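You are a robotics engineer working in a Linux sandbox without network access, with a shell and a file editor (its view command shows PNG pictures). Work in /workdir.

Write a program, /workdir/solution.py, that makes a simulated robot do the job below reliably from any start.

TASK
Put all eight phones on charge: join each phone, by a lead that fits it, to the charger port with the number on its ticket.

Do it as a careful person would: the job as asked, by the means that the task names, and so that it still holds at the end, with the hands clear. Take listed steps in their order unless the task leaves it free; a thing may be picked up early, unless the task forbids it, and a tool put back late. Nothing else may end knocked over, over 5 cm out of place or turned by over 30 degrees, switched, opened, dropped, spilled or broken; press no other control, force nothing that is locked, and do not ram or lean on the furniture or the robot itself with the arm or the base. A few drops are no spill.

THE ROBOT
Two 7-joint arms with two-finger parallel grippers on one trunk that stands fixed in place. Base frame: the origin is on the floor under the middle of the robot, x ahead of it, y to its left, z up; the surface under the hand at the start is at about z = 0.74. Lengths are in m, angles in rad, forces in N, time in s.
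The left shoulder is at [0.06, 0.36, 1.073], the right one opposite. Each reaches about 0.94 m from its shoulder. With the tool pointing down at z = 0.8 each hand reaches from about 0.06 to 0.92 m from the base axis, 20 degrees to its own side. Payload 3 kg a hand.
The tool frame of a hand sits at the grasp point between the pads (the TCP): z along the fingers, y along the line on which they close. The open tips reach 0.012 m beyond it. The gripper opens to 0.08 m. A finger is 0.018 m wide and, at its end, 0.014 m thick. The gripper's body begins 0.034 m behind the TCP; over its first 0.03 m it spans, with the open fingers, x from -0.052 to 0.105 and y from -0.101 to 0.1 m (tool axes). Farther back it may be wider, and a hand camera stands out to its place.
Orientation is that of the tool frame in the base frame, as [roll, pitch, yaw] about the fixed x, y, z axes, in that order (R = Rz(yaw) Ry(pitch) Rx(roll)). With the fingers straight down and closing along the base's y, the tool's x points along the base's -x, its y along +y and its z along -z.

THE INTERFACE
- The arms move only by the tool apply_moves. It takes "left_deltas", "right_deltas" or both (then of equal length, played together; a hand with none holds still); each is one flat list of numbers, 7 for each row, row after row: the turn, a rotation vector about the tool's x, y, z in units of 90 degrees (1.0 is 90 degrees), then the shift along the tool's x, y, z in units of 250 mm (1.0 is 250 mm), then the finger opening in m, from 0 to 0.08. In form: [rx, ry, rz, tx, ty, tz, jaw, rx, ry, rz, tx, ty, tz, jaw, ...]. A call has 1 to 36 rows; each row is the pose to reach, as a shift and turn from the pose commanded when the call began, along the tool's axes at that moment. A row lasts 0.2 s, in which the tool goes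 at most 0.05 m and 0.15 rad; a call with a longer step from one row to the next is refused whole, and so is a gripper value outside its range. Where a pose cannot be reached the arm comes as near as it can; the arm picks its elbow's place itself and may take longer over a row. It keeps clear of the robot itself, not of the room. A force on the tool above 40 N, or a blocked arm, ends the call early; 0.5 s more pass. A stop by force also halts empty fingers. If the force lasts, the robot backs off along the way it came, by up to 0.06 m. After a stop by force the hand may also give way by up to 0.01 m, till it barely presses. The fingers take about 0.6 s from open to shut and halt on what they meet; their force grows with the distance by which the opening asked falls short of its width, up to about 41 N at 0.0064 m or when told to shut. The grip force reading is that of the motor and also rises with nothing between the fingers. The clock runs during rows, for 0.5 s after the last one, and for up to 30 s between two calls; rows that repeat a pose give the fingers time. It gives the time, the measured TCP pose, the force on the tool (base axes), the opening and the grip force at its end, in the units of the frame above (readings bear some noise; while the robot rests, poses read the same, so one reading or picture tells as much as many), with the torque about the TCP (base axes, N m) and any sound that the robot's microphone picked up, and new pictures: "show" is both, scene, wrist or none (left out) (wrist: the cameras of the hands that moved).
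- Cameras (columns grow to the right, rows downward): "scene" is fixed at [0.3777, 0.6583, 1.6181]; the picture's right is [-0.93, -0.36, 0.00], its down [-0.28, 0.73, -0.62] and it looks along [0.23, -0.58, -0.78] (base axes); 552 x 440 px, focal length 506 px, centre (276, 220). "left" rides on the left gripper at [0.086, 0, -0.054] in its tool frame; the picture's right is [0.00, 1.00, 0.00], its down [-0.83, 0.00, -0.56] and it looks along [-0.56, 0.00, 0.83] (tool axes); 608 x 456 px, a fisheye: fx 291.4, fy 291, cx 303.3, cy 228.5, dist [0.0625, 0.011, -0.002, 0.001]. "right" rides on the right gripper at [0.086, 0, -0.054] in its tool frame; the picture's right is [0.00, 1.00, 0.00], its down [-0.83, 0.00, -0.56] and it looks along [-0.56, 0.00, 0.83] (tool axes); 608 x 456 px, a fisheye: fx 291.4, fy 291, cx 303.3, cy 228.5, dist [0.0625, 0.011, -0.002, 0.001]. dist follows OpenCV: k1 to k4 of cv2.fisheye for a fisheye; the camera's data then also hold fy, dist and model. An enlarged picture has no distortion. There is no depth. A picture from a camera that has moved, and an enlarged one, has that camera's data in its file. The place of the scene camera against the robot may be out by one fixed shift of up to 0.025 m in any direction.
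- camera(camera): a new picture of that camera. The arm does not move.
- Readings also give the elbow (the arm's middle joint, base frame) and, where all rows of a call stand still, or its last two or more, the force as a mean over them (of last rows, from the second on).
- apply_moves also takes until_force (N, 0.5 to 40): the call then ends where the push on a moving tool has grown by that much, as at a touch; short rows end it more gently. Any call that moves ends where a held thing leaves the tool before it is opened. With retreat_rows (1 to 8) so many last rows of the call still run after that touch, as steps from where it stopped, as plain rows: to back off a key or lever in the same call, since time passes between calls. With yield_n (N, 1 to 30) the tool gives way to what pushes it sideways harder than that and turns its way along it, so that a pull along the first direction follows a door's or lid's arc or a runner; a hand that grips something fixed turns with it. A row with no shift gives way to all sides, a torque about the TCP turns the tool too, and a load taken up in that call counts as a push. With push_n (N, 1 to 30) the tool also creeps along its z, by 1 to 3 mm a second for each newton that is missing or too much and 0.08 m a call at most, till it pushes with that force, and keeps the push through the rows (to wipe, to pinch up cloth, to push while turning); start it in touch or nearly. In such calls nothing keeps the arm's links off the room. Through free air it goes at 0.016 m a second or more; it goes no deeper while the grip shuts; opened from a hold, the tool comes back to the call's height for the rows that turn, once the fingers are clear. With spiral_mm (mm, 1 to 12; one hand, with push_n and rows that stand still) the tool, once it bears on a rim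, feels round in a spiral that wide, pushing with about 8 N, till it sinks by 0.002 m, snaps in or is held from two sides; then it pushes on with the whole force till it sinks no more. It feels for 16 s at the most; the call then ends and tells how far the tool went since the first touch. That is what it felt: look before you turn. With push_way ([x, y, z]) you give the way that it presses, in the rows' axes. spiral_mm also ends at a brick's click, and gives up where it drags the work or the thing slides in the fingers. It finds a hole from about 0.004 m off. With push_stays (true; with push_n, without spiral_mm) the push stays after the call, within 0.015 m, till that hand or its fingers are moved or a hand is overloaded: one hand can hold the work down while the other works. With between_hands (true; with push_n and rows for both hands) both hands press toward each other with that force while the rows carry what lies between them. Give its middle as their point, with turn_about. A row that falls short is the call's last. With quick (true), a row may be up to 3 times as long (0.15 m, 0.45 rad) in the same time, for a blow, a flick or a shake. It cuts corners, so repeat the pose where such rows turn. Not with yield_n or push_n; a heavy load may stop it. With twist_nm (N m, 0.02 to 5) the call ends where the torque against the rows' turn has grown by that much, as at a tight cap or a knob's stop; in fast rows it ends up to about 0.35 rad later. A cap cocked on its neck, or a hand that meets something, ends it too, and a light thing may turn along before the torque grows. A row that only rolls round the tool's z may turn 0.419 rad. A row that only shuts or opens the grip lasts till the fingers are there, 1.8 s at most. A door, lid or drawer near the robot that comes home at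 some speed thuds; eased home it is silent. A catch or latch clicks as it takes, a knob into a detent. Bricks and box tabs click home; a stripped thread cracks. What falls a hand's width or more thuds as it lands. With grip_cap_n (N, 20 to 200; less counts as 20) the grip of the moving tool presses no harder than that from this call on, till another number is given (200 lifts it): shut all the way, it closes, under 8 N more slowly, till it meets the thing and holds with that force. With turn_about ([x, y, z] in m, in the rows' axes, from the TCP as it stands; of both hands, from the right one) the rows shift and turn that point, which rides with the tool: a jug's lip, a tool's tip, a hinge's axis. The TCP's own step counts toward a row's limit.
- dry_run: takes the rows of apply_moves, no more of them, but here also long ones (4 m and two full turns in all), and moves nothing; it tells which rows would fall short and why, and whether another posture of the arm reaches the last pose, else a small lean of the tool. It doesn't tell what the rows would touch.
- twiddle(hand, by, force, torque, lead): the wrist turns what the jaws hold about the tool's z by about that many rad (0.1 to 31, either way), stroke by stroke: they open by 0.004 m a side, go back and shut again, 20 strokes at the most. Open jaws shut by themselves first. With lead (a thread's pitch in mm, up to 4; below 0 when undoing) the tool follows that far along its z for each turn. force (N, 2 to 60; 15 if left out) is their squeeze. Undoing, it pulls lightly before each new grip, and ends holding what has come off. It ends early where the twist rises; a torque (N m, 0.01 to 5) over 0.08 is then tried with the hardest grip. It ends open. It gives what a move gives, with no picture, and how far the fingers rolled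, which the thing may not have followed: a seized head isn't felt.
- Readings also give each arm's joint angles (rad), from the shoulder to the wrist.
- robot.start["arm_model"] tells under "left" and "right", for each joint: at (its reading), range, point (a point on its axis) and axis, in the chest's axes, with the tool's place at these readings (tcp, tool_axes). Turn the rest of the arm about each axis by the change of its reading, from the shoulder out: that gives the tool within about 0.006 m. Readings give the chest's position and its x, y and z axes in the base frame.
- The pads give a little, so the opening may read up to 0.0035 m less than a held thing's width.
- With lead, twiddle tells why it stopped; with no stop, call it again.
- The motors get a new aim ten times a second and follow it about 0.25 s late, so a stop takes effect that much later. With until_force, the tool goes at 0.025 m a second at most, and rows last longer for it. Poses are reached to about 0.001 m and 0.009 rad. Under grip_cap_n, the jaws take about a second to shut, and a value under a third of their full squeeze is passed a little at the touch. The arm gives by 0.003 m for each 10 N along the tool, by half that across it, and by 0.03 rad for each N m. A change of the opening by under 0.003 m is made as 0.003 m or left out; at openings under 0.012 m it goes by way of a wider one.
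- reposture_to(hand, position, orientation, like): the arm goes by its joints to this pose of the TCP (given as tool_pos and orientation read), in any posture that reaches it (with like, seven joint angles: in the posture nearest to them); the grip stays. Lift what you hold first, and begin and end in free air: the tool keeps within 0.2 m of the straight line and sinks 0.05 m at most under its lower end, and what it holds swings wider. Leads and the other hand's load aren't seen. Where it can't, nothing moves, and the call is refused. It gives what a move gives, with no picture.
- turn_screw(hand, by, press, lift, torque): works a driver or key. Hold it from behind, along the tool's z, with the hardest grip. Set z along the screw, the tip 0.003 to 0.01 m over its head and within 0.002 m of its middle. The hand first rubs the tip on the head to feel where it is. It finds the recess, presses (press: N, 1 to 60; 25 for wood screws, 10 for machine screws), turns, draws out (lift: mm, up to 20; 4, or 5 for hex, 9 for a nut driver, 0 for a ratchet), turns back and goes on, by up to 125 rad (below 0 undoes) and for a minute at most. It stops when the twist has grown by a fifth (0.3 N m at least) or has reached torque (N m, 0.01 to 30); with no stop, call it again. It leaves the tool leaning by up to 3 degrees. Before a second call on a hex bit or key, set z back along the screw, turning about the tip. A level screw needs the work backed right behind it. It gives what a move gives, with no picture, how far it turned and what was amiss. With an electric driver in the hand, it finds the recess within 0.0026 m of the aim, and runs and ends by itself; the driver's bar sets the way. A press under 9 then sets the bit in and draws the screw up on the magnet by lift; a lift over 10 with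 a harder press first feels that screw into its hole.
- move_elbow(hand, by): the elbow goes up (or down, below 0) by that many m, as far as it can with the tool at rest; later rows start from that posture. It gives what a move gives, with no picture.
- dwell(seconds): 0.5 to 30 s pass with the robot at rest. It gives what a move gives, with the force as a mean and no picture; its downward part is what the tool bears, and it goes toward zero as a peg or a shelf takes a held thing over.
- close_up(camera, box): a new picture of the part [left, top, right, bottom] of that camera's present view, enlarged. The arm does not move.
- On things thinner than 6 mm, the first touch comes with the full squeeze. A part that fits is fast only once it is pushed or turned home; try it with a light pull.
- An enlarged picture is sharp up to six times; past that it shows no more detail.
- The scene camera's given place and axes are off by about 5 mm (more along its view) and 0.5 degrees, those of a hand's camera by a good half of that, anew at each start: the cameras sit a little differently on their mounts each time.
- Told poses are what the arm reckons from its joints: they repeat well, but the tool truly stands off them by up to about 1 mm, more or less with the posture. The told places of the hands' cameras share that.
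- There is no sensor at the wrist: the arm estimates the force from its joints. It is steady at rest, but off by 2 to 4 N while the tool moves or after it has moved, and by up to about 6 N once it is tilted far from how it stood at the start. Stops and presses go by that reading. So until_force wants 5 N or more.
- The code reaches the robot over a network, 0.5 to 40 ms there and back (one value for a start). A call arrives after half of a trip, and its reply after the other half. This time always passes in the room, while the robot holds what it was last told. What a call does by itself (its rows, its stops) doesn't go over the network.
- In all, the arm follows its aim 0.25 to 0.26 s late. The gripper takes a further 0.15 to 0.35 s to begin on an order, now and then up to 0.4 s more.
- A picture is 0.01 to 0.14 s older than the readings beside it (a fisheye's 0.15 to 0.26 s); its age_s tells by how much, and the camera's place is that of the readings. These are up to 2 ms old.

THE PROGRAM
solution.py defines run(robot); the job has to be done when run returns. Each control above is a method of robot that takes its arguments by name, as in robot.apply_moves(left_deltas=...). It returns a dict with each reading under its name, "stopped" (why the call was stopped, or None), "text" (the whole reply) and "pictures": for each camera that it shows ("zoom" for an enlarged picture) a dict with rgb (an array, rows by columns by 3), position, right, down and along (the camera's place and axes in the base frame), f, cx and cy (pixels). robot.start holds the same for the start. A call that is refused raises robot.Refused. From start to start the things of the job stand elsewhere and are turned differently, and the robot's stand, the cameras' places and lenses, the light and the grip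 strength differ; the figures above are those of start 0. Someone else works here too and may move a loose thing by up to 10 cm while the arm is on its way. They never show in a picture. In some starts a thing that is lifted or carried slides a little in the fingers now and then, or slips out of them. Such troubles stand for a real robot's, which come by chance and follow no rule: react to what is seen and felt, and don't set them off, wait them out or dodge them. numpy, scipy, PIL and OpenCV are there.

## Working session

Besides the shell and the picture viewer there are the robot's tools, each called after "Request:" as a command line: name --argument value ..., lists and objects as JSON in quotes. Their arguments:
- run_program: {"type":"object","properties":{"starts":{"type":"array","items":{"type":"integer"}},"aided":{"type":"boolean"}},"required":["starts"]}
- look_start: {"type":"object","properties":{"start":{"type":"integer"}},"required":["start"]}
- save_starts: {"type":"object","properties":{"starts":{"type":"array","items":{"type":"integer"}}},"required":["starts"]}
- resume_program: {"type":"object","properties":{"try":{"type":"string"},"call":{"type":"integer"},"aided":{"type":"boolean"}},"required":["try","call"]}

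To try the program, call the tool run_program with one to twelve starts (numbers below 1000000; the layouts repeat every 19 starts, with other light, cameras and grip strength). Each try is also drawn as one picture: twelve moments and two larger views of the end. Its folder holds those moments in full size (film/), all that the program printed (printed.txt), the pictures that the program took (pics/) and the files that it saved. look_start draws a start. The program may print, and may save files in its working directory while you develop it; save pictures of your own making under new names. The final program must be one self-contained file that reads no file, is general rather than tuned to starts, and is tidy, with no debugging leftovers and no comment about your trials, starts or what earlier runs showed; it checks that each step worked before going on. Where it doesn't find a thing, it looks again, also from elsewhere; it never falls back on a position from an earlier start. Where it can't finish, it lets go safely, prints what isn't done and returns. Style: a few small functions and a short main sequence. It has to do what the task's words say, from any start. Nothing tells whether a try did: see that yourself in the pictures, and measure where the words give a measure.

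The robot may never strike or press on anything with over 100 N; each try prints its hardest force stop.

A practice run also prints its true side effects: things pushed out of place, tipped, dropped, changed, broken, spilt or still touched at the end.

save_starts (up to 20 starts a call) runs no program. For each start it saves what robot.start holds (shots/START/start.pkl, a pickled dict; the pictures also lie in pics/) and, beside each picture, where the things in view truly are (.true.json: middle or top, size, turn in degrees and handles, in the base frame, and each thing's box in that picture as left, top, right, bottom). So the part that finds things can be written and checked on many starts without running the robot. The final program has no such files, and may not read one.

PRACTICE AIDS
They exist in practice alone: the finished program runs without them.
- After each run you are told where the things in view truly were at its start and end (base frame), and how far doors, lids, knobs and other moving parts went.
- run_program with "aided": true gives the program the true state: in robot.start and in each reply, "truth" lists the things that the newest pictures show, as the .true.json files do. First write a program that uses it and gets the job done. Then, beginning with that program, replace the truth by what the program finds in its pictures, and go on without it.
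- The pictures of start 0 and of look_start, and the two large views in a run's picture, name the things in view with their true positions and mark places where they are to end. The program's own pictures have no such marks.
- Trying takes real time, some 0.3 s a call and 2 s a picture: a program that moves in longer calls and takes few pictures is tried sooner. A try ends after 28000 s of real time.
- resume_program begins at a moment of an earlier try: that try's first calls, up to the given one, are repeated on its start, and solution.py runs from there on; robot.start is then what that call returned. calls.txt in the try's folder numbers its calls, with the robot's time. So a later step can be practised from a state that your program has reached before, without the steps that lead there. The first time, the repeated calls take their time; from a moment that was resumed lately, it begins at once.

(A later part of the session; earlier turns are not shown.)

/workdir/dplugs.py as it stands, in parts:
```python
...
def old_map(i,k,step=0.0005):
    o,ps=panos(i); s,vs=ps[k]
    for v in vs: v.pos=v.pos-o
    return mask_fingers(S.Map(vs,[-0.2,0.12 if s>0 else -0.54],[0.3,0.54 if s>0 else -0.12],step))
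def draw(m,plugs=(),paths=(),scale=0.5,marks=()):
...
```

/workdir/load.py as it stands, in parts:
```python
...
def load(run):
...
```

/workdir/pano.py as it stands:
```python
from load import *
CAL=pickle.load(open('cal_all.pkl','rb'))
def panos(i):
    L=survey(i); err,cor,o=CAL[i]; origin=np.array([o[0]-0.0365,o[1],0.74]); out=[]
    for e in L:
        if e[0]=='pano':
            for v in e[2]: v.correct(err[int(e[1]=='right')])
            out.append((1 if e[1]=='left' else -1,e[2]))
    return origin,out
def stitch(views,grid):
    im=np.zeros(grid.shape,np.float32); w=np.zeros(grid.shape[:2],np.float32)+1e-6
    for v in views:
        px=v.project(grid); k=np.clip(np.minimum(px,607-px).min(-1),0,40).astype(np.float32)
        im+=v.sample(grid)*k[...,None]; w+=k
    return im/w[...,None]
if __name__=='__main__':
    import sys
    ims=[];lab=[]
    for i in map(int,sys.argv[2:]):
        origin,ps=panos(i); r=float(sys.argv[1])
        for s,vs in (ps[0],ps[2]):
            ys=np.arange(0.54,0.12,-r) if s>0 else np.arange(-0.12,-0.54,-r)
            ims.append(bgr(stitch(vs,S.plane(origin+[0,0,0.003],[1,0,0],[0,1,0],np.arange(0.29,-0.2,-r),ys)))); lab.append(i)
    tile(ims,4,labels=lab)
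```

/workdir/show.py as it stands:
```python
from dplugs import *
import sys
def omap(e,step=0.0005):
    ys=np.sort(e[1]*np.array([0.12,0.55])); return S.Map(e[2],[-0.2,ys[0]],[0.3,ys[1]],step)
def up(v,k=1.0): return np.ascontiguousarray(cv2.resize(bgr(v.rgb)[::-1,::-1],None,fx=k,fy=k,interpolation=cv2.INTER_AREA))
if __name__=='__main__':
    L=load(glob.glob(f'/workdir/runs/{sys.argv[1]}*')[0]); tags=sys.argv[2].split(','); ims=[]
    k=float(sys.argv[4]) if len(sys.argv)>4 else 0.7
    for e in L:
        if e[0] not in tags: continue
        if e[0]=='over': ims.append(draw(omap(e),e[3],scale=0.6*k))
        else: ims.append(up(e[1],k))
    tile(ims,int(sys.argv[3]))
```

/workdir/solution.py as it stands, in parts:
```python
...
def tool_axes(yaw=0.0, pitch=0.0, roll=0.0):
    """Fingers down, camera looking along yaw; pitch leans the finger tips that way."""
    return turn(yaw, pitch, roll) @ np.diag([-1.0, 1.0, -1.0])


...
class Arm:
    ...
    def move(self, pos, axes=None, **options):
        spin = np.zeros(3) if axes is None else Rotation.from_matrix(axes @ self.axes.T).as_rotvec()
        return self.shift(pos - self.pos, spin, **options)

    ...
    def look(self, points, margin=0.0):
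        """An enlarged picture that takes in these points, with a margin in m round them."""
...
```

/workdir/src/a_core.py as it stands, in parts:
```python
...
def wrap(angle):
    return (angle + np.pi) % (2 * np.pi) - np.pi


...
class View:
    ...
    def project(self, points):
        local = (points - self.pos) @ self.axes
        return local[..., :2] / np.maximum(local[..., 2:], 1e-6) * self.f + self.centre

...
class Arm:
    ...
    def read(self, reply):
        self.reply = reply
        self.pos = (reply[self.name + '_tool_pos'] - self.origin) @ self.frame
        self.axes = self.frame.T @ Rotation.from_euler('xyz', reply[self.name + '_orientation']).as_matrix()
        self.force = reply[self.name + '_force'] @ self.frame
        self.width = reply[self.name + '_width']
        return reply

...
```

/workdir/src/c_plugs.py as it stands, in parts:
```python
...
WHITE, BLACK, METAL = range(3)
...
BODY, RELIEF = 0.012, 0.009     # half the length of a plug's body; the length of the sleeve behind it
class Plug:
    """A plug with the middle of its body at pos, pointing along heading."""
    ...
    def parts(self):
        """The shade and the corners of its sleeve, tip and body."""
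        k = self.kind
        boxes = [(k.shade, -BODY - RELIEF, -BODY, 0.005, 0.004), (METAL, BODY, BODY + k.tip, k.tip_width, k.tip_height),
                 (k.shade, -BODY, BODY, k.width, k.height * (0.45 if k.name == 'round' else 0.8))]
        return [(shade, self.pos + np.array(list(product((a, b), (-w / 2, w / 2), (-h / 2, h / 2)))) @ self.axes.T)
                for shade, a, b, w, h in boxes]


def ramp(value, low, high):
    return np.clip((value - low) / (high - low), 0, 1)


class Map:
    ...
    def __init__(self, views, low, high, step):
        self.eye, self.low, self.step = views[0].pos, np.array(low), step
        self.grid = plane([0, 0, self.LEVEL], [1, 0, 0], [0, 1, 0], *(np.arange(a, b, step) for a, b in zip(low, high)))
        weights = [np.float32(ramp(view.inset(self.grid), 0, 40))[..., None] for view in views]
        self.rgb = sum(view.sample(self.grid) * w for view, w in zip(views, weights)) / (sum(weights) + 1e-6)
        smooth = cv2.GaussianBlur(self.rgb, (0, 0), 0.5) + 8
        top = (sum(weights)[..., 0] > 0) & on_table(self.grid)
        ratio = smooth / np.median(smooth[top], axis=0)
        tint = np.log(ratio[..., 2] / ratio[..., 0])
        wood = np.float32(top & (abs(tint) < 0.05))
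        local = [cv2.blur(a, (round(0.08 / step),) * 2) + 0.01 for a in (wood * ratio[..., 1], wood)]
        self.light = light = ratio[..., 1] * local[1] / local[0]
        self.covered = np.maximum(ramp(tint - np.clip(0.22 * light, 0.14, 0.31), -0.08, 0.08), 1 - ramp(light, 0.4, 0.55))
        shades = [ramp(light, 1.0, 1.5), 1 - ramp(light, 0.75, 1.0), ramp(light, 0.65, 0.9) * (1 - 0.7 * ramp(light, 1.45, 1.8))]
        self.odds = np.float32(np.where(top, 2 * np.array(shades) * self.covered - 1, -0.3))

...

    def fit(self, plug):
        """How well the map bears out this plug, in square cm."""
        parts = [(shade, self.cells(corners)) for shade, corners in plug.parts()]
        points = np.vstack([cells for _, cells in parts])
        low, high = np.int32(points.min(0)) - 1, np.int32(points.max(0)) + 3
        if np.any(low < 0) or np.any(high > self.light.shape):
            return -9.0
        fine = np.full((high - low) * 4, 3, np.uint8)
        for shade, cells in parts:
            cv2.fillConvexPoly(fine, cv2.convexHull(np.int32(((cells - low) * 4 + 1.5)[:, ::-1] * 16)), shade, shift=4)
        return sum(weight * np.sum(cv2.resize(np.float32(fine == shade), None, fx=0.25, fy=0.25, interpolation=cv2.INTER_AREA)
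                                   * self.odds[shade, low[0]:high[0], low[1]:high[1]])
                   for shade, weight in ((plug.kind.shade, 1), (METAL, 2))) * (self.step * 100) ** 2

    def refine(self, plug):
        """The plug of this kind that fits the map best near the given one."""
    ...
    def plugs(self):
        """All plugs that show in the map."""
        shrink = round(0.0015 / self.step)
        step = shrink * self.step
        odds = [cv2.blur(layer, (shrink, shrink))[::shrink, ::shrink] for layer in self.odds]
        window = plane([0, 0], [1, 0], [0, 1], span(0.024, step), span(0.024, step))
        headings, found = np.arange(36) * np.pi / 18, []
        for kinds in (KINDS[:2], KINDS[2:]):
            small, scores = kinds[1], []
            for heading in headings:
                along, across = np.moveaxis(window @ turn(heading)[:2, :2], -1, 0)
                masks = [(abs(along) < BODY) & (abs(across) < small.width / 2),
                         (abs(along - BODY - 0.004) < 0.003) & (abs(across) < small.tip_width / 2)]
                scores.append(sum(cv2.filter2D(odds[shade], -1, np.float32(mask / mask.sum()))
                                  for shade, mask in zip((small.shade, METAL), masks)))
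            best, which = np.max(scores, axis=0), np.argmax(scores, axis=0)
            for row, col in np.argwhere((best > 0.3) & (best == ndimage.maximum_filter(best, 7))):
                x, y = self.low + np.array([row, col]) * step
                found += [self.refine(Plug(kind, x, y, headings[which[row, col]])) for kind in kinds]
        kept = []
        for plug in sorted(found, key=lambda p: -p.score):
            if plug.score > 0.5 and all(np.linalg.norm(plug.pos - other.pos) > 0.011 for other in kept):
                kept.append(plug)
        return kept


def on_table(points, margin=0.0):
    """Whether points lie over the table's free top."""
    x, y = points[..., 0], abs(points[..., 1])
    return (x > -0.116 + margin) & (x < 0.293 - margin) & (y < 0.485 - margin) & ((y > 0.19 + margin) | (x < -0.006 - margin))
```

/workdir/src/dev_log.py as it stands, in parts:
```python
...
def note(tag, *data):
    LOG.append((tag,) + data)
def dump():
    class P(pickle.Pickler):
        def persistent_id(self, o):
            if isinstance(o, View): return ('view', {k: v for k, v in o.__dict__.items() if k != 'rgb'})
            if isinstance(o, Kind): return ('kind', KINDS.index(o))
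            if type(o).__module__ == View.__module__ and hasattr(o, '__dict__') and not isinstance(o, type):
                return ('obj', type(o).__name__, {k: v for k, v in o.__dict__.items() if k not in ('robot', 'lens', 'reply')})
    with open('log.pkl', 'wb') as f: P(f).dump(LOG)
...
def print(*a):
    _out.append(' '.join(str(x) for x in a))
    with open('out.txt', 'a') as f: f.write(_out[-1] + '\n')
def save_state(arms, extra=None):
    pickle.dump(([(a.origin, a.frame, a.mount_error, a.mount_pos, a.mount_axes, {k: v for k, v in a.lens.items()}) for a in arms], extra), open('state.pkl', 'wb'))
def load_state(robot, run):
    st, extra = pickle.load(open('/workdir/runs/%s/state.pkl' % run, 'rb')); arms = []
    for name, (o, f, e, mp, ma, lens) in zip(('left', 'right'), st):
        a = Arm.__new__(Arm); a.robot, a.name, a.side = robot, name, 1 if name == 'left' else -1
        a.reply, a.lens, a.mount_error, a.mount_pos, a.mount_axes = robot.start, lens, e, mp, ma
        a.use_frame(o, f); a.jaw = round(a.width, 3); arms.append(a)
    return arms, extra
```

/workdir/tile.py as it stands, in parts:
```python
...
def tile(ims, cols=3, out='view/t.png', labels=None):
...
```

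View /workdir/view/t.png

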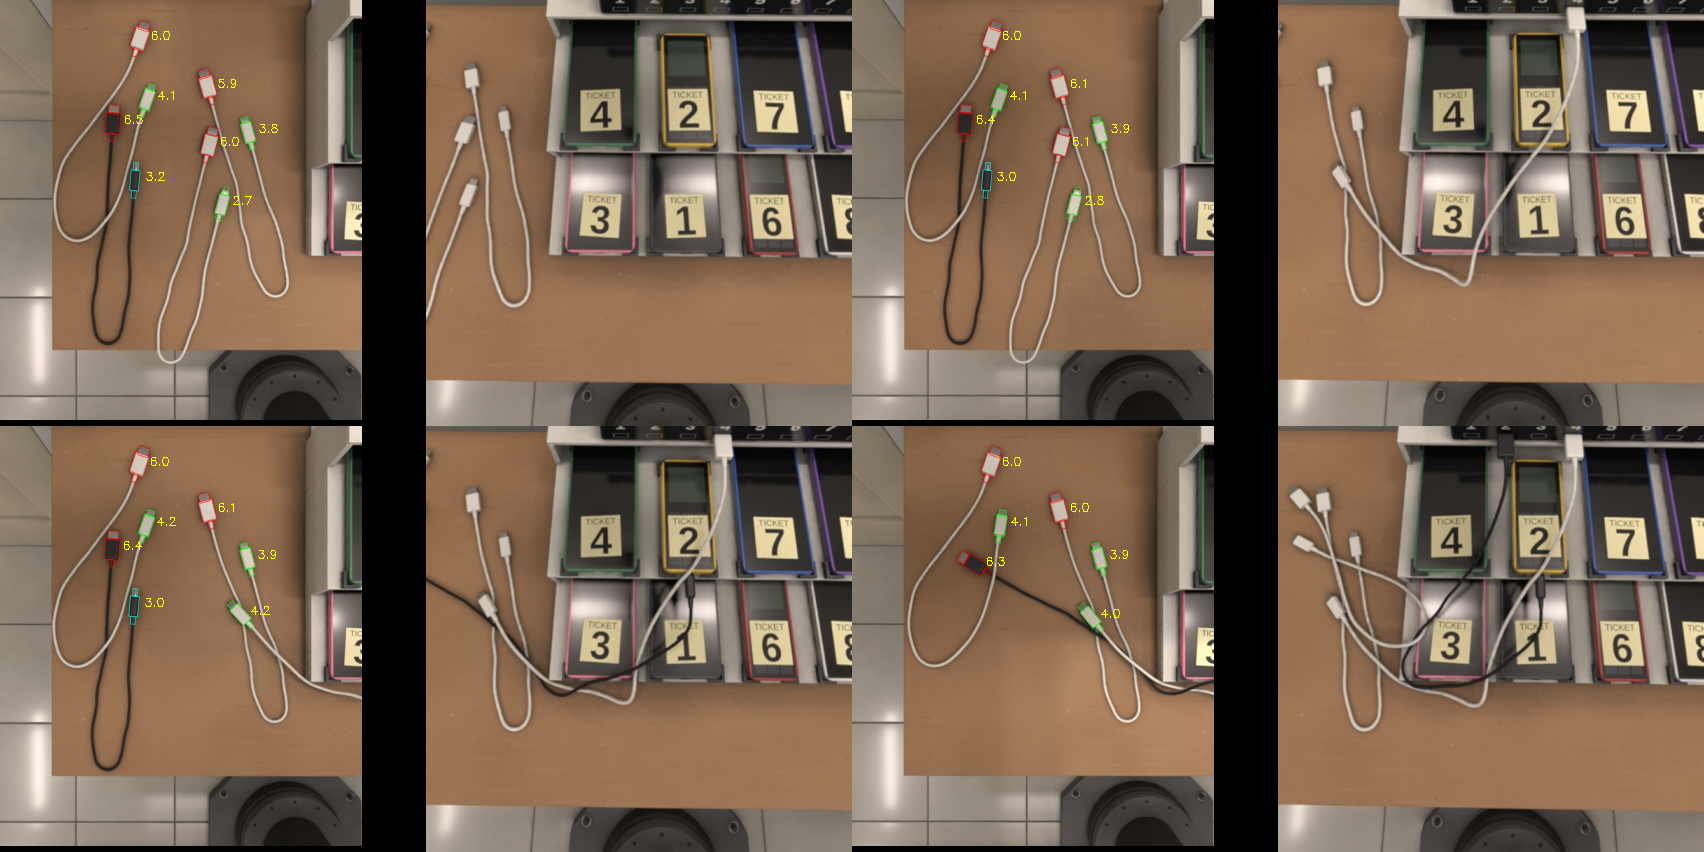

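```bash
cd /workdir && sed -n 28,48p runs/009_start0/calls.txt; ls runs/009_start0; python - <<'E'
from show import *
L=load('runs/009_start0')
for e in L:
    if e[0]=='close': print(e[1].pos,e[2].pos)
    if e[0]=='over': print('o',e[2][0].pos, e[2][0].axes[:,2])
E
python show.py 009 close,hand,port,done 4 0.55
```

```text
28 38.9 s apply_moves
29 39.0 s close_up
30 39.9 s apply_moves
31 43.2 s apply_moves
32 46.4 s apply_moves
33 46.4 s close_up
34 46.4 s close_up
35 46.5 s close_up
36 46.5 s close_up
37 53.1 s apply_moves
38 54.0 s apply_moves
39 54.0 s close_up
40 55.0 s apply_moves
41 56.0 s apply_moves
42 57.7 s apply_moves
43 58.8 s apply_moves
44 58.8 s close_up
45 59.8 s apply_moves
46 64.7 s apply_moves
47 66.0 s apply_moves
48 66.0 s close_up
calls.txt
film
film.png
log.pkl
out.txt
pics
printed.txt
solution.py
state.pkl
o [0.0464 0.3356 0.4741] [ 0.2444  0.0012 -0.9697]
[0.1393 0.2587 0.2223] [0.0538 0.2871 0.0035]
o [0.0476 0.3354 0.4749] [ 0.2406  0.0054 -0.9706]
[0.0416 0.323  0.1174] [0.1261 0.3019 0.004 ]
o [0.0475 0.3347 0.4752] [ 0.2395  0.0073 -0.9709]
[-0.0032  0.3984  0.1174] [0.0852 0.39   0.005 ]
o [0.0477 0.3348 0.4748] [ 0.2397  0.0067 -0.9708]
[0.0891 0.3284 0.1177] [0.1341 0.4027 0.004 ]
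```

View /workdir/view/t.png

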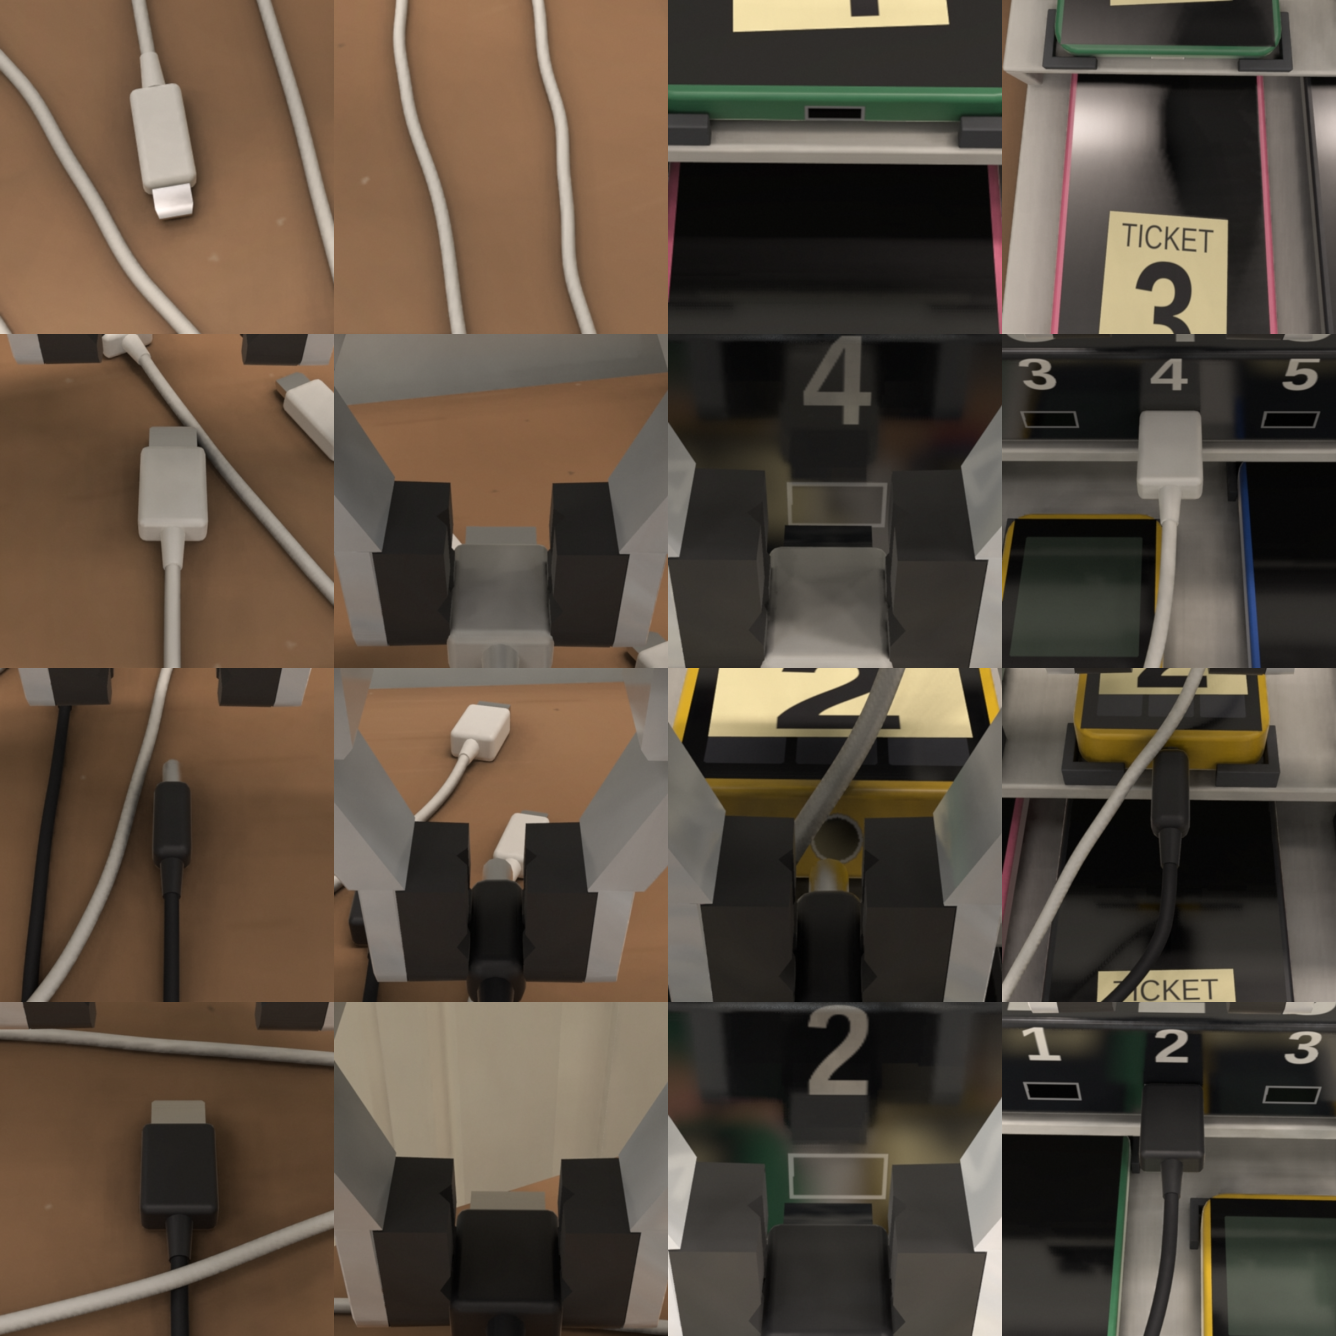

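```bash
cd /workdir
cat > src/x_exp2.py <<'E'

def run(robot):
    try:
        arms, _ = load_state(robot, '009_start0'); L, R = arms
        L.jaw = 0.03
        L.move(np.array([0.0, 0.1, 0.25]), tool_axes(), rest=3)
        pts = L.pos + np.array([[x, y, z] for x in (-0.13, 0.08) for y in (-0.11, 0.11) for z in (-0.02, 0.17)])
        R.move(np.array([-0.02, -0.22, 0.27]), tool_axes(1.57, 0.9), rest=2)
        note('hand', R.look(pts), L.pos, L.axes)
        L.move(L.pos, tool_axes(1.57), rest=2)
        pts = L.pos + np.array([[x, y, z] for x in (-0.12, 0.12) for y in (-0.11, 0.11) for z in (-0.02, 0.17)])
        note('hand', R.look(pts), L.pos, L.axes)
        L.move(L.pos + [0, 0.05, 0.03], tool_axes(1.57, 0) @ Rotation.from_rotvec([0, 0.0, 0]).as_matrix(), rest=2)
        L.move(L.pos, tool_axes(0, 0, -1.3), rest=2)
        note('hand', R.look(L.pos, 0.15), L.pos, L.axes)
    finally: dump()
E
cat src/[a-c]_*.py src/dev_log.py src/x_exp2.py > solution.py; python -c "import solution"
```

```text
(no output)
```

Request:
resume_program --try "009_start0" --call 31

```text
start 0: the program ran to its end; ended at 63 s after 8 calls; force stops 0; side effects: none; picture: runs/010_start0/film.png
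truly, at the start (base frame, m): short white lead middle [0.493, 0.303, 0.742]; white usb a plug middle [0.651, 0.277, 0.744], turned -104.0 degrees; white usb c plug middle [0.578, 0.262, 0.743], turned -104.0 degrees; short white lead middle [0.606, -0.263, 0.743]; white usb a plug middle [0.757, -0.306, 0.744], turned -107.0 degrees; white usb c plug middle [0.684, -0.316, 0.743], turned -107.0 degrees; short black lead middle [0.517, 0.392, 0.742]; black usb a plug middle [0.677, 0.391, 0.744], turned -95.0 degrees; black round plug middle [0.609, 0.365, 0.745], turned -95.0 degrees; short white lead middle [0.598, -0.329, 0.742]; white usb a plug middle [0.75, -0.38, 0.744], turned -113.0 degrees; white usb c plug middle [0.676, -0.383, 0.743], turned -113.0 degrees; short white lead middle [0.629, 0.41, 0.743]; white usb a plug middle [0.777, 0.359, 0.744], turned -109.0 degrees; white usb c plug middle [0.704, 0.351, 0.743], turned -109.0 degrees; short black lead middle [0.481, -0.249, 0.742]
truly, at the end (base frame, m): short white lead middle [0.493, 0.303, 0.742]; white usb a plug middle [0.651, 0.277, 0.744], turned -104.0 degrees; white usb c plug middle [0.578, 0.262, 0.743], turned -104.0 degrees; short white lead middle [0.606, -0.263, 0.743]; white usb a plug middle [0.757, -0.306, 0.744], turned -107.0 degrees; white usb c plug middle [0.684, -0.316, 0.743], turned -107.0 degrees; short black lead middle [0.517, 0.392, 0.742]; black usb a plug middle [0.677, 0.391, 0.744], turned -95.0 degrees; black round plug middle [0.609, 0.365, 0.745], turned -95.0 degrees; short white lead middle [0.598, -0.329, 0.742]; white usb a plug middle [0.75, -0.38, 0.744], turned -113.0 degrees; white usb c plug middle [0.676, -0.383, 0.743], turned -113.0 degrees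; short white lead middle [0.629, 0.41, 0.743]; white usb a plug middle [0.777, 0.359, 0.744], turned -109.0 degrees; white usb c plug middle [0.704, 0.351, 0.743], turned -109.0 degrees; short black lead middle [0.481, -0.249, 0.742]
```

```bash
cd /workdir && ls runs | tail -1; python - <<'E'
from show import *
L=load(sorted(glob.glob('runs/010*'))[0]); ims=[]
for e in L:
    v,p,ax=e[1:]; im=bgr(v.rgb)
    for z in (-0.034,-0.064):
        c=p+np.array([[-.052,-.1,z],[.105,-.1,z],[.105,.1,z],[-.052,.1,z]])@ax.T
        cv2.polylines(im,[np.int32(v.project(c))],True,(0,0,255))
    c=p+np.array([[-.032,-.1,-.034],[.032,-.1,-.034],[.032,.1,-.034],[-.032,.1,-.034]])@ax.T
    cv2.polylines(im,[np.int32(v.project(c))],True,(0,255,0))
    ims.append(im[::-1,::-1])
tile(ims,3)
E
```

```text
010_start0
```

View /workdir/view/t.png

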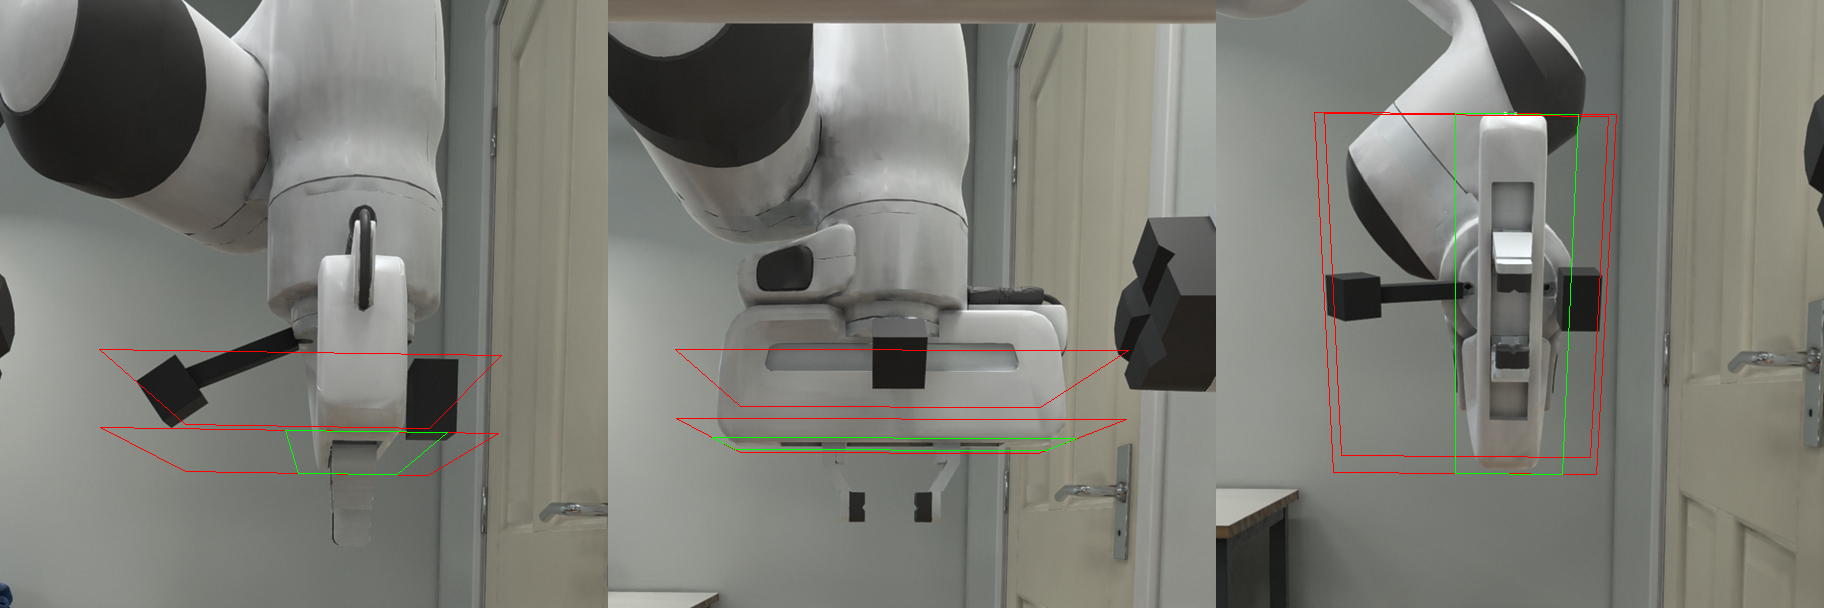

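```bash
cd /workdir
python - <<'E'
p='/workdir/src/c_plugs.py'; s=open(p).read()
s=s.replace("(1 - 0.7 * ramp(light, 1.45, 1.8))","(1 - 0.3 * ramp(light, 1.45, 1.8))")
s=s.replace('''"""The shade and the corners of its sleeve, tip and body."""''','''"""The shade and the corners of its cable's start, its sleeve, tip and body."""''')
s=s.replace("boxes = [(k.shade, -BODY - RELIEF, -BODY, 0.005, 0.004), (METAL, BODY, BODY + k.tip, k.tip_width, k.tip_height),\n","boxes = [(k.shade, -BODY - RELIEF - 0.008, -BODY, 0.003, 0.002), (k.shade, -BODY - RELIEF, -BODY, 0.005, 0.003),\n                 (METAL, BODY, BODY + k.tip, k.tip_width, k.tip_height),\n")
s=s.replace("found += [self.refine(Plug(kind, x, y, headings[which[row, col]])) for kind in kinds]","found += [self.refine(Plug(kind, x, y, headings[which[row, col]] + flip)) for kind in kinds for flip in (0, np.pi)]")
s=s.replace("plug.score > 0.5 and all(np.linalg.norm(plug.pos - other.pos) > 0.011 for other in kept)","plug.score > 2 and all(np.linalg.norm(plug.pos - other.pos) > 0.009 for other in kept)")
open(p,'w').write(s)
E
cat > src/d_leads.py <<'E'

# ---------------------------------------------------------------- leads on the table

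LEAD_LENGTH, STRIDE = 0.42, 0.005
Lead = namedtuple('Lead', 'plugs path')     # the path runs from the first plug's tail to the second's, or on to the rack


class Tracer:
    """Follows the cables of one shade through a map."""

    def __init__(self, scene, shade):
        self.scene = scene
        sigma = 0.0012 / scene.step
        bright = np.log(scene.light) * (1 if shade == WHITE else -1)
        self.slopes = [ndimage.gaussian_filter(bright, sigma, order) * sigma ** sum(order)
                       for order in ((1, 0), (0, 1), (2, 0), (1, 1), (0, 2))]
        self.shade = np.where(on_table(scene.grid), ramp(scene.odds[shade], -0.8, 0.4), 0.85)
        self.taken = np.zeros_like(self.shade)

    def likeness(self, places, headings):
        """From 0 to 1: how much a cable seems to run through these places along these headings."""
        cells = np.clip(np.int32((places - self.scene.low) / self.scene.step + 0.5), 0, np.array(self.shade.shape) - 1)
        x, y, xx, xy, yy, shade, taken = (layer[cells[:, 0], cells[:, 1]] for layer in (*self.slopes, self.shade, self.taken))
        u, v = -np.sin(headings), np.cos(headings)
        ridge = -(xx * u * u + 2 * xy * u * v + yy * v * v) - 0.7 * abs(x * u + y * v) - 0.5 * abs(xx * v * v - 2 * xy * u * v + yy * u * u)
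        return np.maximum(ramp(ridge, 0, 0.15) ** 0.5, 0.4 * shade * (shade > 0.9)) * shade * (1 - 0.6 * taken)

    def follow(self, plug, goals):
        """The cost and the likeliest course of a cable from plug to each goal: another plug, or None for the rack."""
        bends = np.array([0, 0.06, -0.06, 0.14, -0.14, 0.25, -0.25, 0.4, -0.4, 0.6, -0.6, 0.85, -0.85])
        places, headings, costs = plug.tail[None, :2], np.array([plug.heading + np.pi]), np.zeros(1)
        trail, ends = [(places, None)], [(99, 0, 0)] * len(goals)
        for count in range(1, round(1.15 * LEAD_LENGTH / STRIDE)):
            parents = np.repeat(np.arange(len(costs)), len(bends))
            headings = (headings[:, None] + bends).ravel()
            strides = STRIDE * np.c_[np.cos(headings), np.sin(headings)]
            places = places[parents] + strides
            seen = (self.likeness(places, headings) + self.likeness(places - strides / 2, headings)) / 2
            costs = (costs[:, None] + 2.5 * bends ** 2).ravel() + 1 - seen
            order = np.argsort(costs)[:6000]
            keys = np.round(np.c_[places[order] / 0.0015, headings[order] / 0.2]) @ [1e6, 1e3, 1]
            keep = order[np.sort(np.unique(keys, return_index=True)[1])[:900]]
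            places, headings, costs = places[keep], headings[keep], costs[keep]
            trail.append((places, parents[keep]))
            for i, goal in enumerate(goals):
                if goal is None:
                    total = costs + 99 * (abs(places[:, 1]) > 0.17) + 0.15 * (LEAD_LENGTH / STRIDE - count)
                else:
                    total = (costs + np.sum((places - goal.tail[:2]) ** 2, axis=1) / 0.004 ** 2 + 2.5 * wrap(headings - goal.heading) ** 2
                             + ((count * STRIDE - LEAD_LENGTH) / 0.012) ** 2)
                ends[i] = min(ends[i], (total.min(), count, total.argmin()))
        courses = []
        for cost, count, index in ends:
            path = []
            for places, parents in trail[count::-1]:
                path.append(places[index])
                index = parents is not None and parents[index]
            courses.append((cost, np.array(path[::-1])))
        return courses


def drawn(scene, paths, width):
    """The cells of the map that lie on these paths."""
    mask = np.zeros(scene.light.shape, np.uint8)
    for path in paths:
        cv2.polylines(mask, [np.int32((path - scene.low)[:, ::-1] / scene.step + 0.5)], False, 1, round(width / scene.step))
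    return mask


def find_leads(scene, plugs, plugged=None):
    """Pair the plugs up by their cables. plugged is the shade of a lead whose phone end is already in."""
    leads = []
    for shade in (WHITE, BLACK):
        starts = [p for p in plugs if p.kind.shade == shade and p.kind.name == 'A']
        goals = [p for p in plugs if p.kind.shade == shade and p.kind.name != 'A'] + [None] * (plugged == shade)
        if not starts or not goals:
            continue
        tracer = Tracer(scene, shade)
        courses = [tracer.follow(start, goals) for start in starts]
        costs = np.array([[cost for cost, _ in row] for row in courses])
        scene.costs = getattr(scene, 'costs', []) + [costs]
        leads += [Lead((starts[i], goals[j]), courses[i][j][1]) for i, j in zip(*linear_sum_assignment(costs)) if costs[i, j] < 99]
    return leads
E
cat > dleads.py <<'E'
from dplugs import *
import sys
np.set_printoptions(precision=0)
ims=[]
for i in map(int,sys.argv[1:]):
    for k in (0,2):
        t=time.time(); m=old_map(i,k); ps=m.plugs(); t1=time.time(); ls=S.find_leads(m,ps)
        print(i,k,len(ps),round(t1-t,1),round(time.time()-t1,1),[len(l.path)*5-5 for l in ls],*[str(c).replace('\n','') for c in m.costs]); ims.append(draw(m,ps,[l.path for l in ls]))
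tile(ims,4)
E
python dleads.py 0 1 2 3
```

```text
0 0 8 1.9 1.2 [435, 435, 435, 430] [[ 7. 99. 99.] [99.  5. 99.] [99. 99.  5.]] [[6.]]
0 2 8 2.0 0.9 [435, 435] [[59.  6. 99.] [ 4. 31. 99.]] [[99 99]]
1 0 8 2.3 1.2 [435, 435, 435, 425] [[ 8.  6. 99.] [ 9.  8. 99.] [70. 99.  5.]] [[8.]]
1 2 7 2.6 0.9 [435, 435] [[ 6. 99. 99.] [99.  7. 84.]] [[99]]
2 0 8 2.7 1.1 [430, 430, 435, 430] [[7. 7. 7.] [7. 7. 8.] [8. 7. 8.]] [[8.]]
2 2 8 2.3 1.1 [435, 435, 430, 430] [[ 5. 25.  8.] [28.  5. 54.] [18. 65.  6.]] [[4.]]
3 0 7 1.3 0.8 [435, 435, 435] [[30.  7. 99.] [12. 62. 99.] [99. 99.  5.]]
3 2 7 1.6 1.0 [435, 435, 430] [[ 7. 99.] [99.  6.] [99. 99.]] [[5.]]
```

View /workdir/view/t.png

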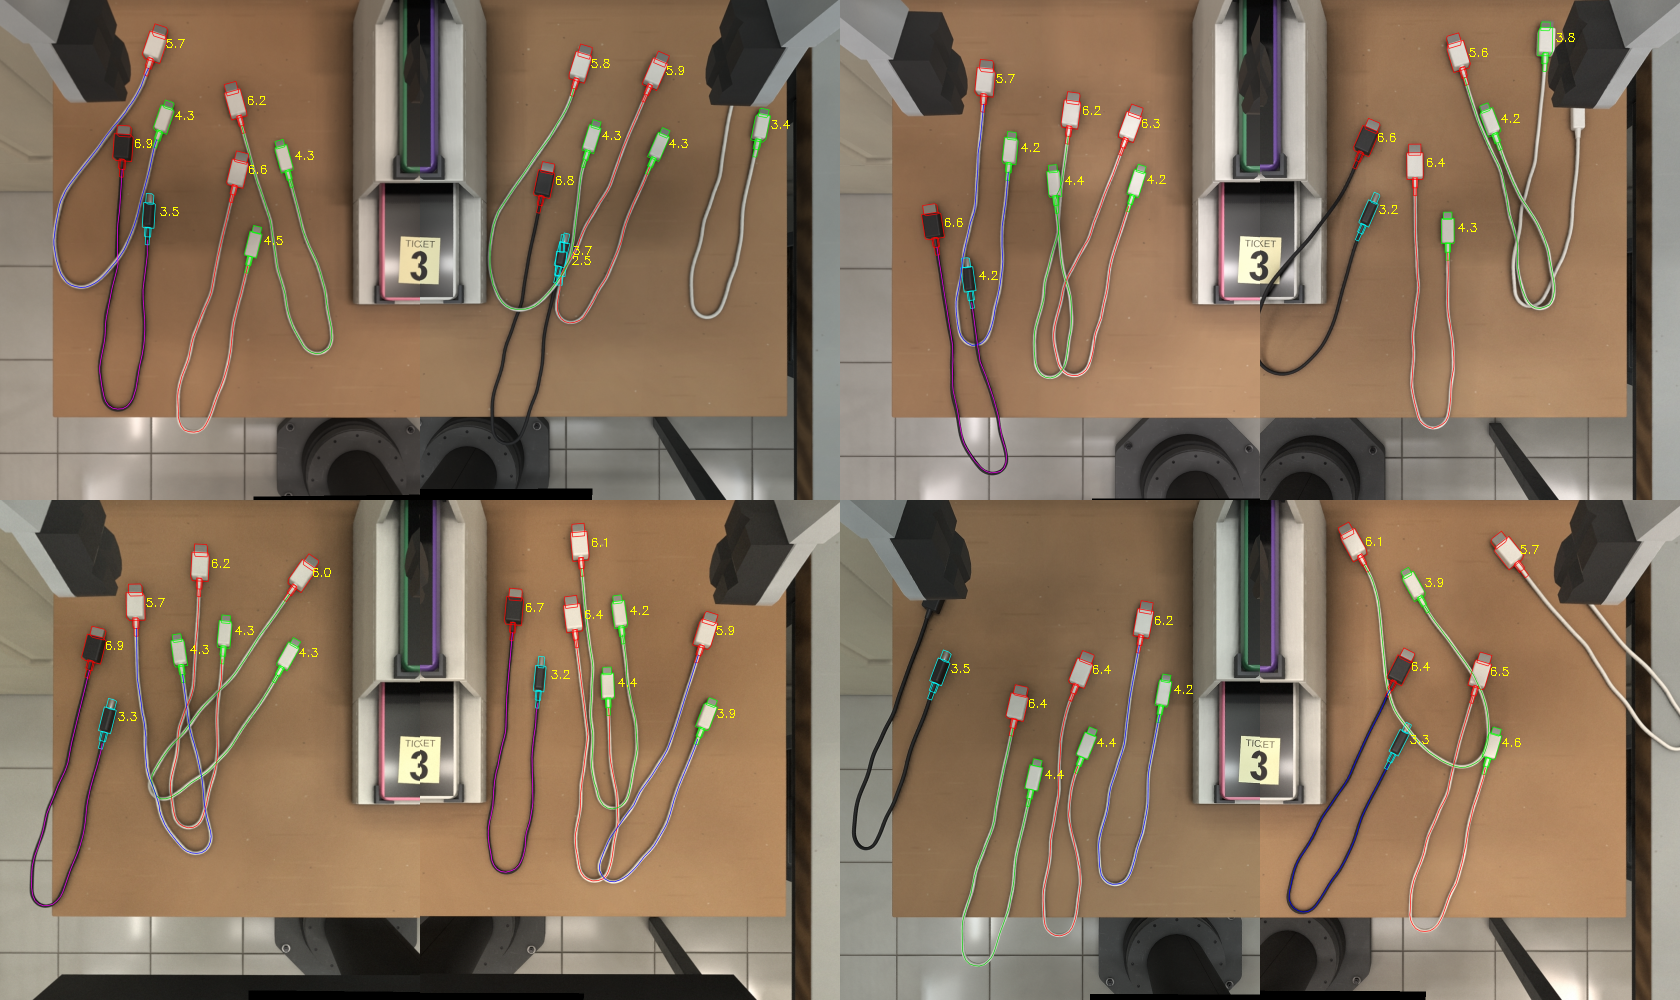

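```bash
cd /workdir && cat > src/d_leads.py <<'E'

# ---------------------------------------------------------------- leads on the table

LEAD_LENGTH, STRIDE = 0.434, 0.005
Lead = namedtuple('Lead', 'plugs path')     # the path runs from the A plug's tail to the other's, or on to the rack
Front = namedtuple('Front', 'places headings costs parents')


class Tracer:
    """Follows the cables of one shade through a map."""
    BENDS = np.array([0, 0.06, -0.06, 0.14, -0.14, 0.25, -0.25, 0.4, -0.4, 0.6, -0.6, 0.85, -0.85])

    def __init__(self, scene, shade):
        self.scene = scene
        sigma = 0.0012 / scene.step
        bright = np.log(scene.light) * (1 if shade == WHITE else -1)
        self.layers = [ndimage.gaussian_filter(bright, sigma, order) * sigma ** sum(order)
                       for order in ((1, 0), (0, 1), (2, 0), (1, 1), (0, 2))]
        self.layers.append(np.where(on_table(scene.grid), ramp(scene.odds[shade], -0.8, 0.4), 0.85))

    def likeness(self, places, headings):
        """From 0 to 1: how much a cable seems to run through these places along these headings."""
        x, y, xx, xy, yy, shade = (self.scene.at(layer, places) for layer in self.layers)
        u, v = -np.sin(headings), np.cos(headings)
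        across, along = xx * u * u + 2 * xy * u * v + yy * v * v, xx * v * v - 2 * xy * u * v + yy * u * u
        ridge = ramp(-across - 0.7 * abs(x * u + y * v) - 0.5 * abs(along), 0, 0.15) ** 0.5
        return np.maximum(ridge, 0.4 * (shade > 0.9)) * shade

    def follow(self, plug):
        """The likeliest courses of the cable that leaves a plug, stride by stride, the cheapest first."""
        fronts = [Front(plug.tail[None, :2], np.array([plug.heading + np.pi]), np.zeros(1), [0])]
        while len(fronts) * STRIDE < 0.8 * LEAD_LENGTH:
            last = fronts[-1]
            parents = np.repeat(np.arange(len(last.costs)), len(self.BENDS))
            headings = (last.headings[:, None] + self.BENDS).ravel()
            strides = STRIDE * np.c_[np.cos(headings), np.sin(headings)]
            places = last.places[parents] + strides
            seen = (self.likeness(places, headings) + self.likeness(places - strides / 2, headings)) / 2
            costs = (last.costs[:, None] + 2.5 * self.BENDS ** 2).ravel() + 1 - seen
            order = np.argsort(costs)[:4000]
            cells = np.round(np.c_[places[order] / 0.0015, headings[order] / 0.2]) @ [1e6, 1e3, 1]
            keep = order[np.sort(np.unique(cells, return_index=True)[1])[:500]]
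            fronts.append(Front(places[keep], headings[keep], costs[keep], parents[keep]))
        return fronts


def course(fronts, count, index):
    path = []
    for front in fronts[count::-1]:
        path.append(front.places[index])
        index = front.parents[index]
    return np.array(path[::-1])


def join(first, second):
    """The cost and path of the best whole cable made of a course from each end; a stretch may be out of sight."""
    whole, best = round(LEAD_LENGTH / STRIDE), (99, 0, 0, 0, 0)
    for i, missing in product(range(10, len(first), 2), (-2, -1, 0, 1, 2, 3, 6, 12, 20, 30)):
        j = whole - i - missing
        if not 0 < j < len(second):
            continue
        a, b = (Front(*(part[:40] for part in front)) for front in (first[i], second[j]))
        gap = (b.places[None] - a.places[:, None]) @ [1, 1j] * np.exp(-1j * a.headings)[:, None]
        if missing > 3:
            fault = missing + 3 + ramp(abs(gap) - missing * STRIDE, -0.005, 0.1) * 200
        else:
            fault = ((gap.imag / 0.002) ** 2 + (gap.real / 0.004) ** 2 + 2.5 * wrap(b.headings - a.headings[:, None] - np.pi) ** 2
                     + np.log1p(((gap.real - missing * STRIDE) / 0.005) ** 2) * 2)
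        total = a.costs[:, None] + b.costs + fault
        best = min(best, (total.min(), i, j, *np.unravel_index(total.argmin(), total.shape)))
    cost, i, j, m, n = best
    return cost, np.vstack([course(first, i, m), course(second, j, n)[::-1]])


def reach_rack(fronts):
    """The cost and path of the best course that runs on to the rack."""
    totals = [front.costs + 99 * (abs(front.places[:, 1]) > 0.18) - 0.05 * count for count, front in enumerate(fronts)]
    count = int(np.argmin([total.min() for total in totals]))
    return totals[count].min(), course(fronts, count, totals[count].argmin())


def find_leads(scene, plugs, plugged=None):
    """Pair the plugs up by their cables. plugged is the shade of a lead whose phone end is already in."""
    leads = []
    for shade in (WHITE, BLACK):
        tracer = Tracer(scene, shade)
        fronts = {plug: tracer.follow(plug) for plug in plugs if plug.kind.shade == shade}
        starts = [plug for plug in fronts if plug.kind.name == 'A']
        goals = [plug for plug in fronts if plug.kind.name != 'A'] + [None] * (plugged == shade)
        if starts and goals:
            cables = [[join(fronts[a], fronts[b]) if b else reach_rack(fronts[a]) for b in goals] for a in starts]
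            apart = [[min(np.linalg.norm(a.pos - b.pos) / 0.05 + abs(wrap(a.heading - b.heading)), 4) if b else 0 for b in goals] for a in starts]
            costs = np.array([[cost for cost, _ in row] for row in cables]) + apart
            scene.costs = getattr(scene, 'costs', []) + [costs]
            leads += [Lead((starts[i], goals[j]), cables[i][j][1]) for i, j in zip(*linear_sum_assignment(costs)) if costs[i, j] < 80]
    return leads
E
python - <<'E'
p='/workdir/src/c_plugs.py'; s=open(p).read()
s=s.replace('''    def fit(self, plug):''','''    def at(self, layer, places):
        """A layer's values at places on the table."""
        cells = np.clip(np.int32((places[..., :2] - self.low) / self.step + 0.5), 0, np.array(layer.shape) - 1)
        return layer[cells[..., 0], cells[..., 1]]

    def fit(self, plug):''')
s=s.replace("np.linalg.norm(plug.pos - other.pos) > 0.009 for other in kept","np.any(abs((plug.pos - other.pos) @ other.axes) > [0.022, 0.007, 1]) for other in kept")
open(p,'w').write(s)
E
python dleads.py 0 1 2 3 4 5 6 7 8 9 10 11 12 13 14 15 16 17 18 | cut -c1-150; python dleads.py 8 9 10 11 > /dev/null
```

```text
0 0 8 1.9 1.4 [440, 440, 440, 440] [[  6.  19.  35.] [ 27.   4.  49.] [ 43. 103.   5.]] [[6.]]
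0 2 7 1.9 1.2 [440, 440, 435] [[ 12.   5.  40.] [  3.  28. 103.]] [[18.]]
1 0 8 2.3 1.4 [440, 440, 440, 435] [[ 8.  6. 24.] [ 9.  9. 20.] [24. 37.  5.]] [[10.]]
1 2 7 2.6 1.3 [440, 440, 410] [[ 6. 29. 29.] [29.  6. 14.]] [[23.]]
2 0 8 2.8 1.5 [440, 435, 440, 440] [[ 9. 16.  7.] [ 9. 11. 11.] [15.  7. 13.]] [[9.]]
2 2 8 2.3 1.5 [440, 440, 440, 435] [[ 5. 17. 10.] [16.  5. 21.] [13. 14.  7.]] [[5.]]
3 0 7 1.4 1.3 [440, 440, 440] [[20.  7. 19.] [12. 25. 33.] [27. 19.  4.]]
3 2 7 1.7 1.3 [440, 440, 440] [[  7.  15.] [ 22.   6.] [103.  38.]] [[6.]]
4 0 7 2.2 1.3 [410, 440, 440] [[15. 18.] [14.  4.] [23. 14.]] [[8.]]
4 2 7 1.7 1.3 [440, 440, 440] [[ 18.   5.  28.] [  7.  34. 103.]] [[10.]]
5 0 6 1.9 1.2 [440, 440, 440] [[ 9. 30. 88.] [42. 14.  5.] [39.  6. 25.]]
5 2 8 1.7 1.5 [440, 440, 445, 445] [[  5.  25.  28.] [ 18.  36.   6.] [ 49.   8. 103.]] [[22.]]
6 0 8 2.4 1.5 [440, 440, 440, 440] [[ 6. 13. 16.] [13. 19.  6.] [19.  5. 22.]] [[7.]]
6 2 8 2.3 1.5 [440, 440, 440, 430] [[ 6. 26. 18.] [14. 31.  5.] [30.  5. 39.]] [[13.]]
7 0 7 2.0 1.3 [445, 440, 440] [[ 6. 38. 29.] [27.  5. 13.] [27. 20.  6.]]
7 2 8 2.1 1.5 [440, 435, 440, 435] [[ 6. 11. 19.] [13. 11. 10.] [20.  6. 23.]] [[6.]]
8 0 7 1.6 1.4 [445, 445, 440] [[11. 28. 37.] [29. 13.  6.] [27.  5. 26.]]
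8 2 7 2.2 1.3 [440, 440, 440] [[22.  6. 30.] [ 4. 20. 19.]] [[4.]]
9 0 7 1.7 1.3 [440, 435, 440] [[ 41.  28.   9.] [ 10. 103. 103.] [ 64.   5.  18.]]
9 2 8 2.2 1.5 [440, 440, 440, 440] [[12.  6. 23.] [ 5. 18. 35.] [ 9. 13.  5.]] [[4.]]
10 0 8 2.0 1.6 [440, 440, 440] [[  6.  37.  14.] [102.   4.  30.] [ 28.  28.   5.]]
10 2 7 2.3 1.4 [440, 440, 440] [[ 4. 16. 18.] [21.  4. 30.]] [[5.]]
11 0 8 1.9 1.5 [440, 440, 380] [[ 4. 19. 21.] [17.  4. 37.]] [[29. 31.]]
11 2 8 1.8 1.4 [440, 440, 440, 435] [[ 14.   5.  39.] [ 36.  26.   5.] [  5.  23. 103.]] [[5.]]
12 0 8 1.5 1.4 [435, 440, 440, 410] [[14. 19. 30.] [28. 11.  4.] [16.  4. 27.]] [[18.]]
12 2 8 1.9 1.4 [440, 430, 440, 440] [[38.  9. 34.] [12. 27. 26.] [17. 31.  8.]] [[5.]]
13 0 8 2.2 1.4 [440, 440, 440, 440] [[16.  4. 12.] [ 7. 28. 13.] [16. 37.  5.]] [[16.]]
13 2 8 1.4 1.5 [440, 440, 440, 440] [[ 6. 19. 40.] [18.  4. 21.] [23. 13.  5.]] [[6.]]
14 0 7 2.1 1.4 [440, 440, 440] [[  4.  20. 103.] [ 36.  19.   6.] [ 27.   5.  28.]]
14 2 6 2.4 1.2 [440, 430] [[ 5.] [22.] [19.]] [[14.]]
15 0 7 1.9 1.4 [440, 440, 440] [[19.  5. 54.] [17. 26.  4.] [ 4. 16. 36.]]
15 2 7 2.6 1.4 [440, 440, 410] [[ 7. 15. 22.] [15.  3. 30.]] [[24.]]
16 0 8 2.1 1.6 [440, 440, 440, 440] [[ 6. 13. 24.] [12. 20.  4.] [16.  7. 36.]] [[9.]]
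16 2 7 2.4 1.2 [440, 440, 440] [[25.  6. 19.] [ 4. 33. 98.]] [[9.]]
17 0 8 1.4 1.4 [440, 440, 440, 440] [[ 41.  19.   5.] [ 17.  28. 103.] [ 32.   4.  30.]] [[8.]]
17 2 8 1.7 1.3 [440, 440, 440, 435] [[24.  7. 27.] [ 5. 24. 13.] [15. 20.  7.]] [[13.]]
18 0 9 1.6 1.5 [440, 440, 440, 410] [[11. 21. 14.] [15.  7. 13.] [22. 21.  3.] [20. 18. 25.]] [[21.]]
18 2 8 1.6 1.4 [440, 440, 440, 440] [[17.  5. 36.] [ 4. 24. 61.] [36. 25.  7.]] [[6.]]
```

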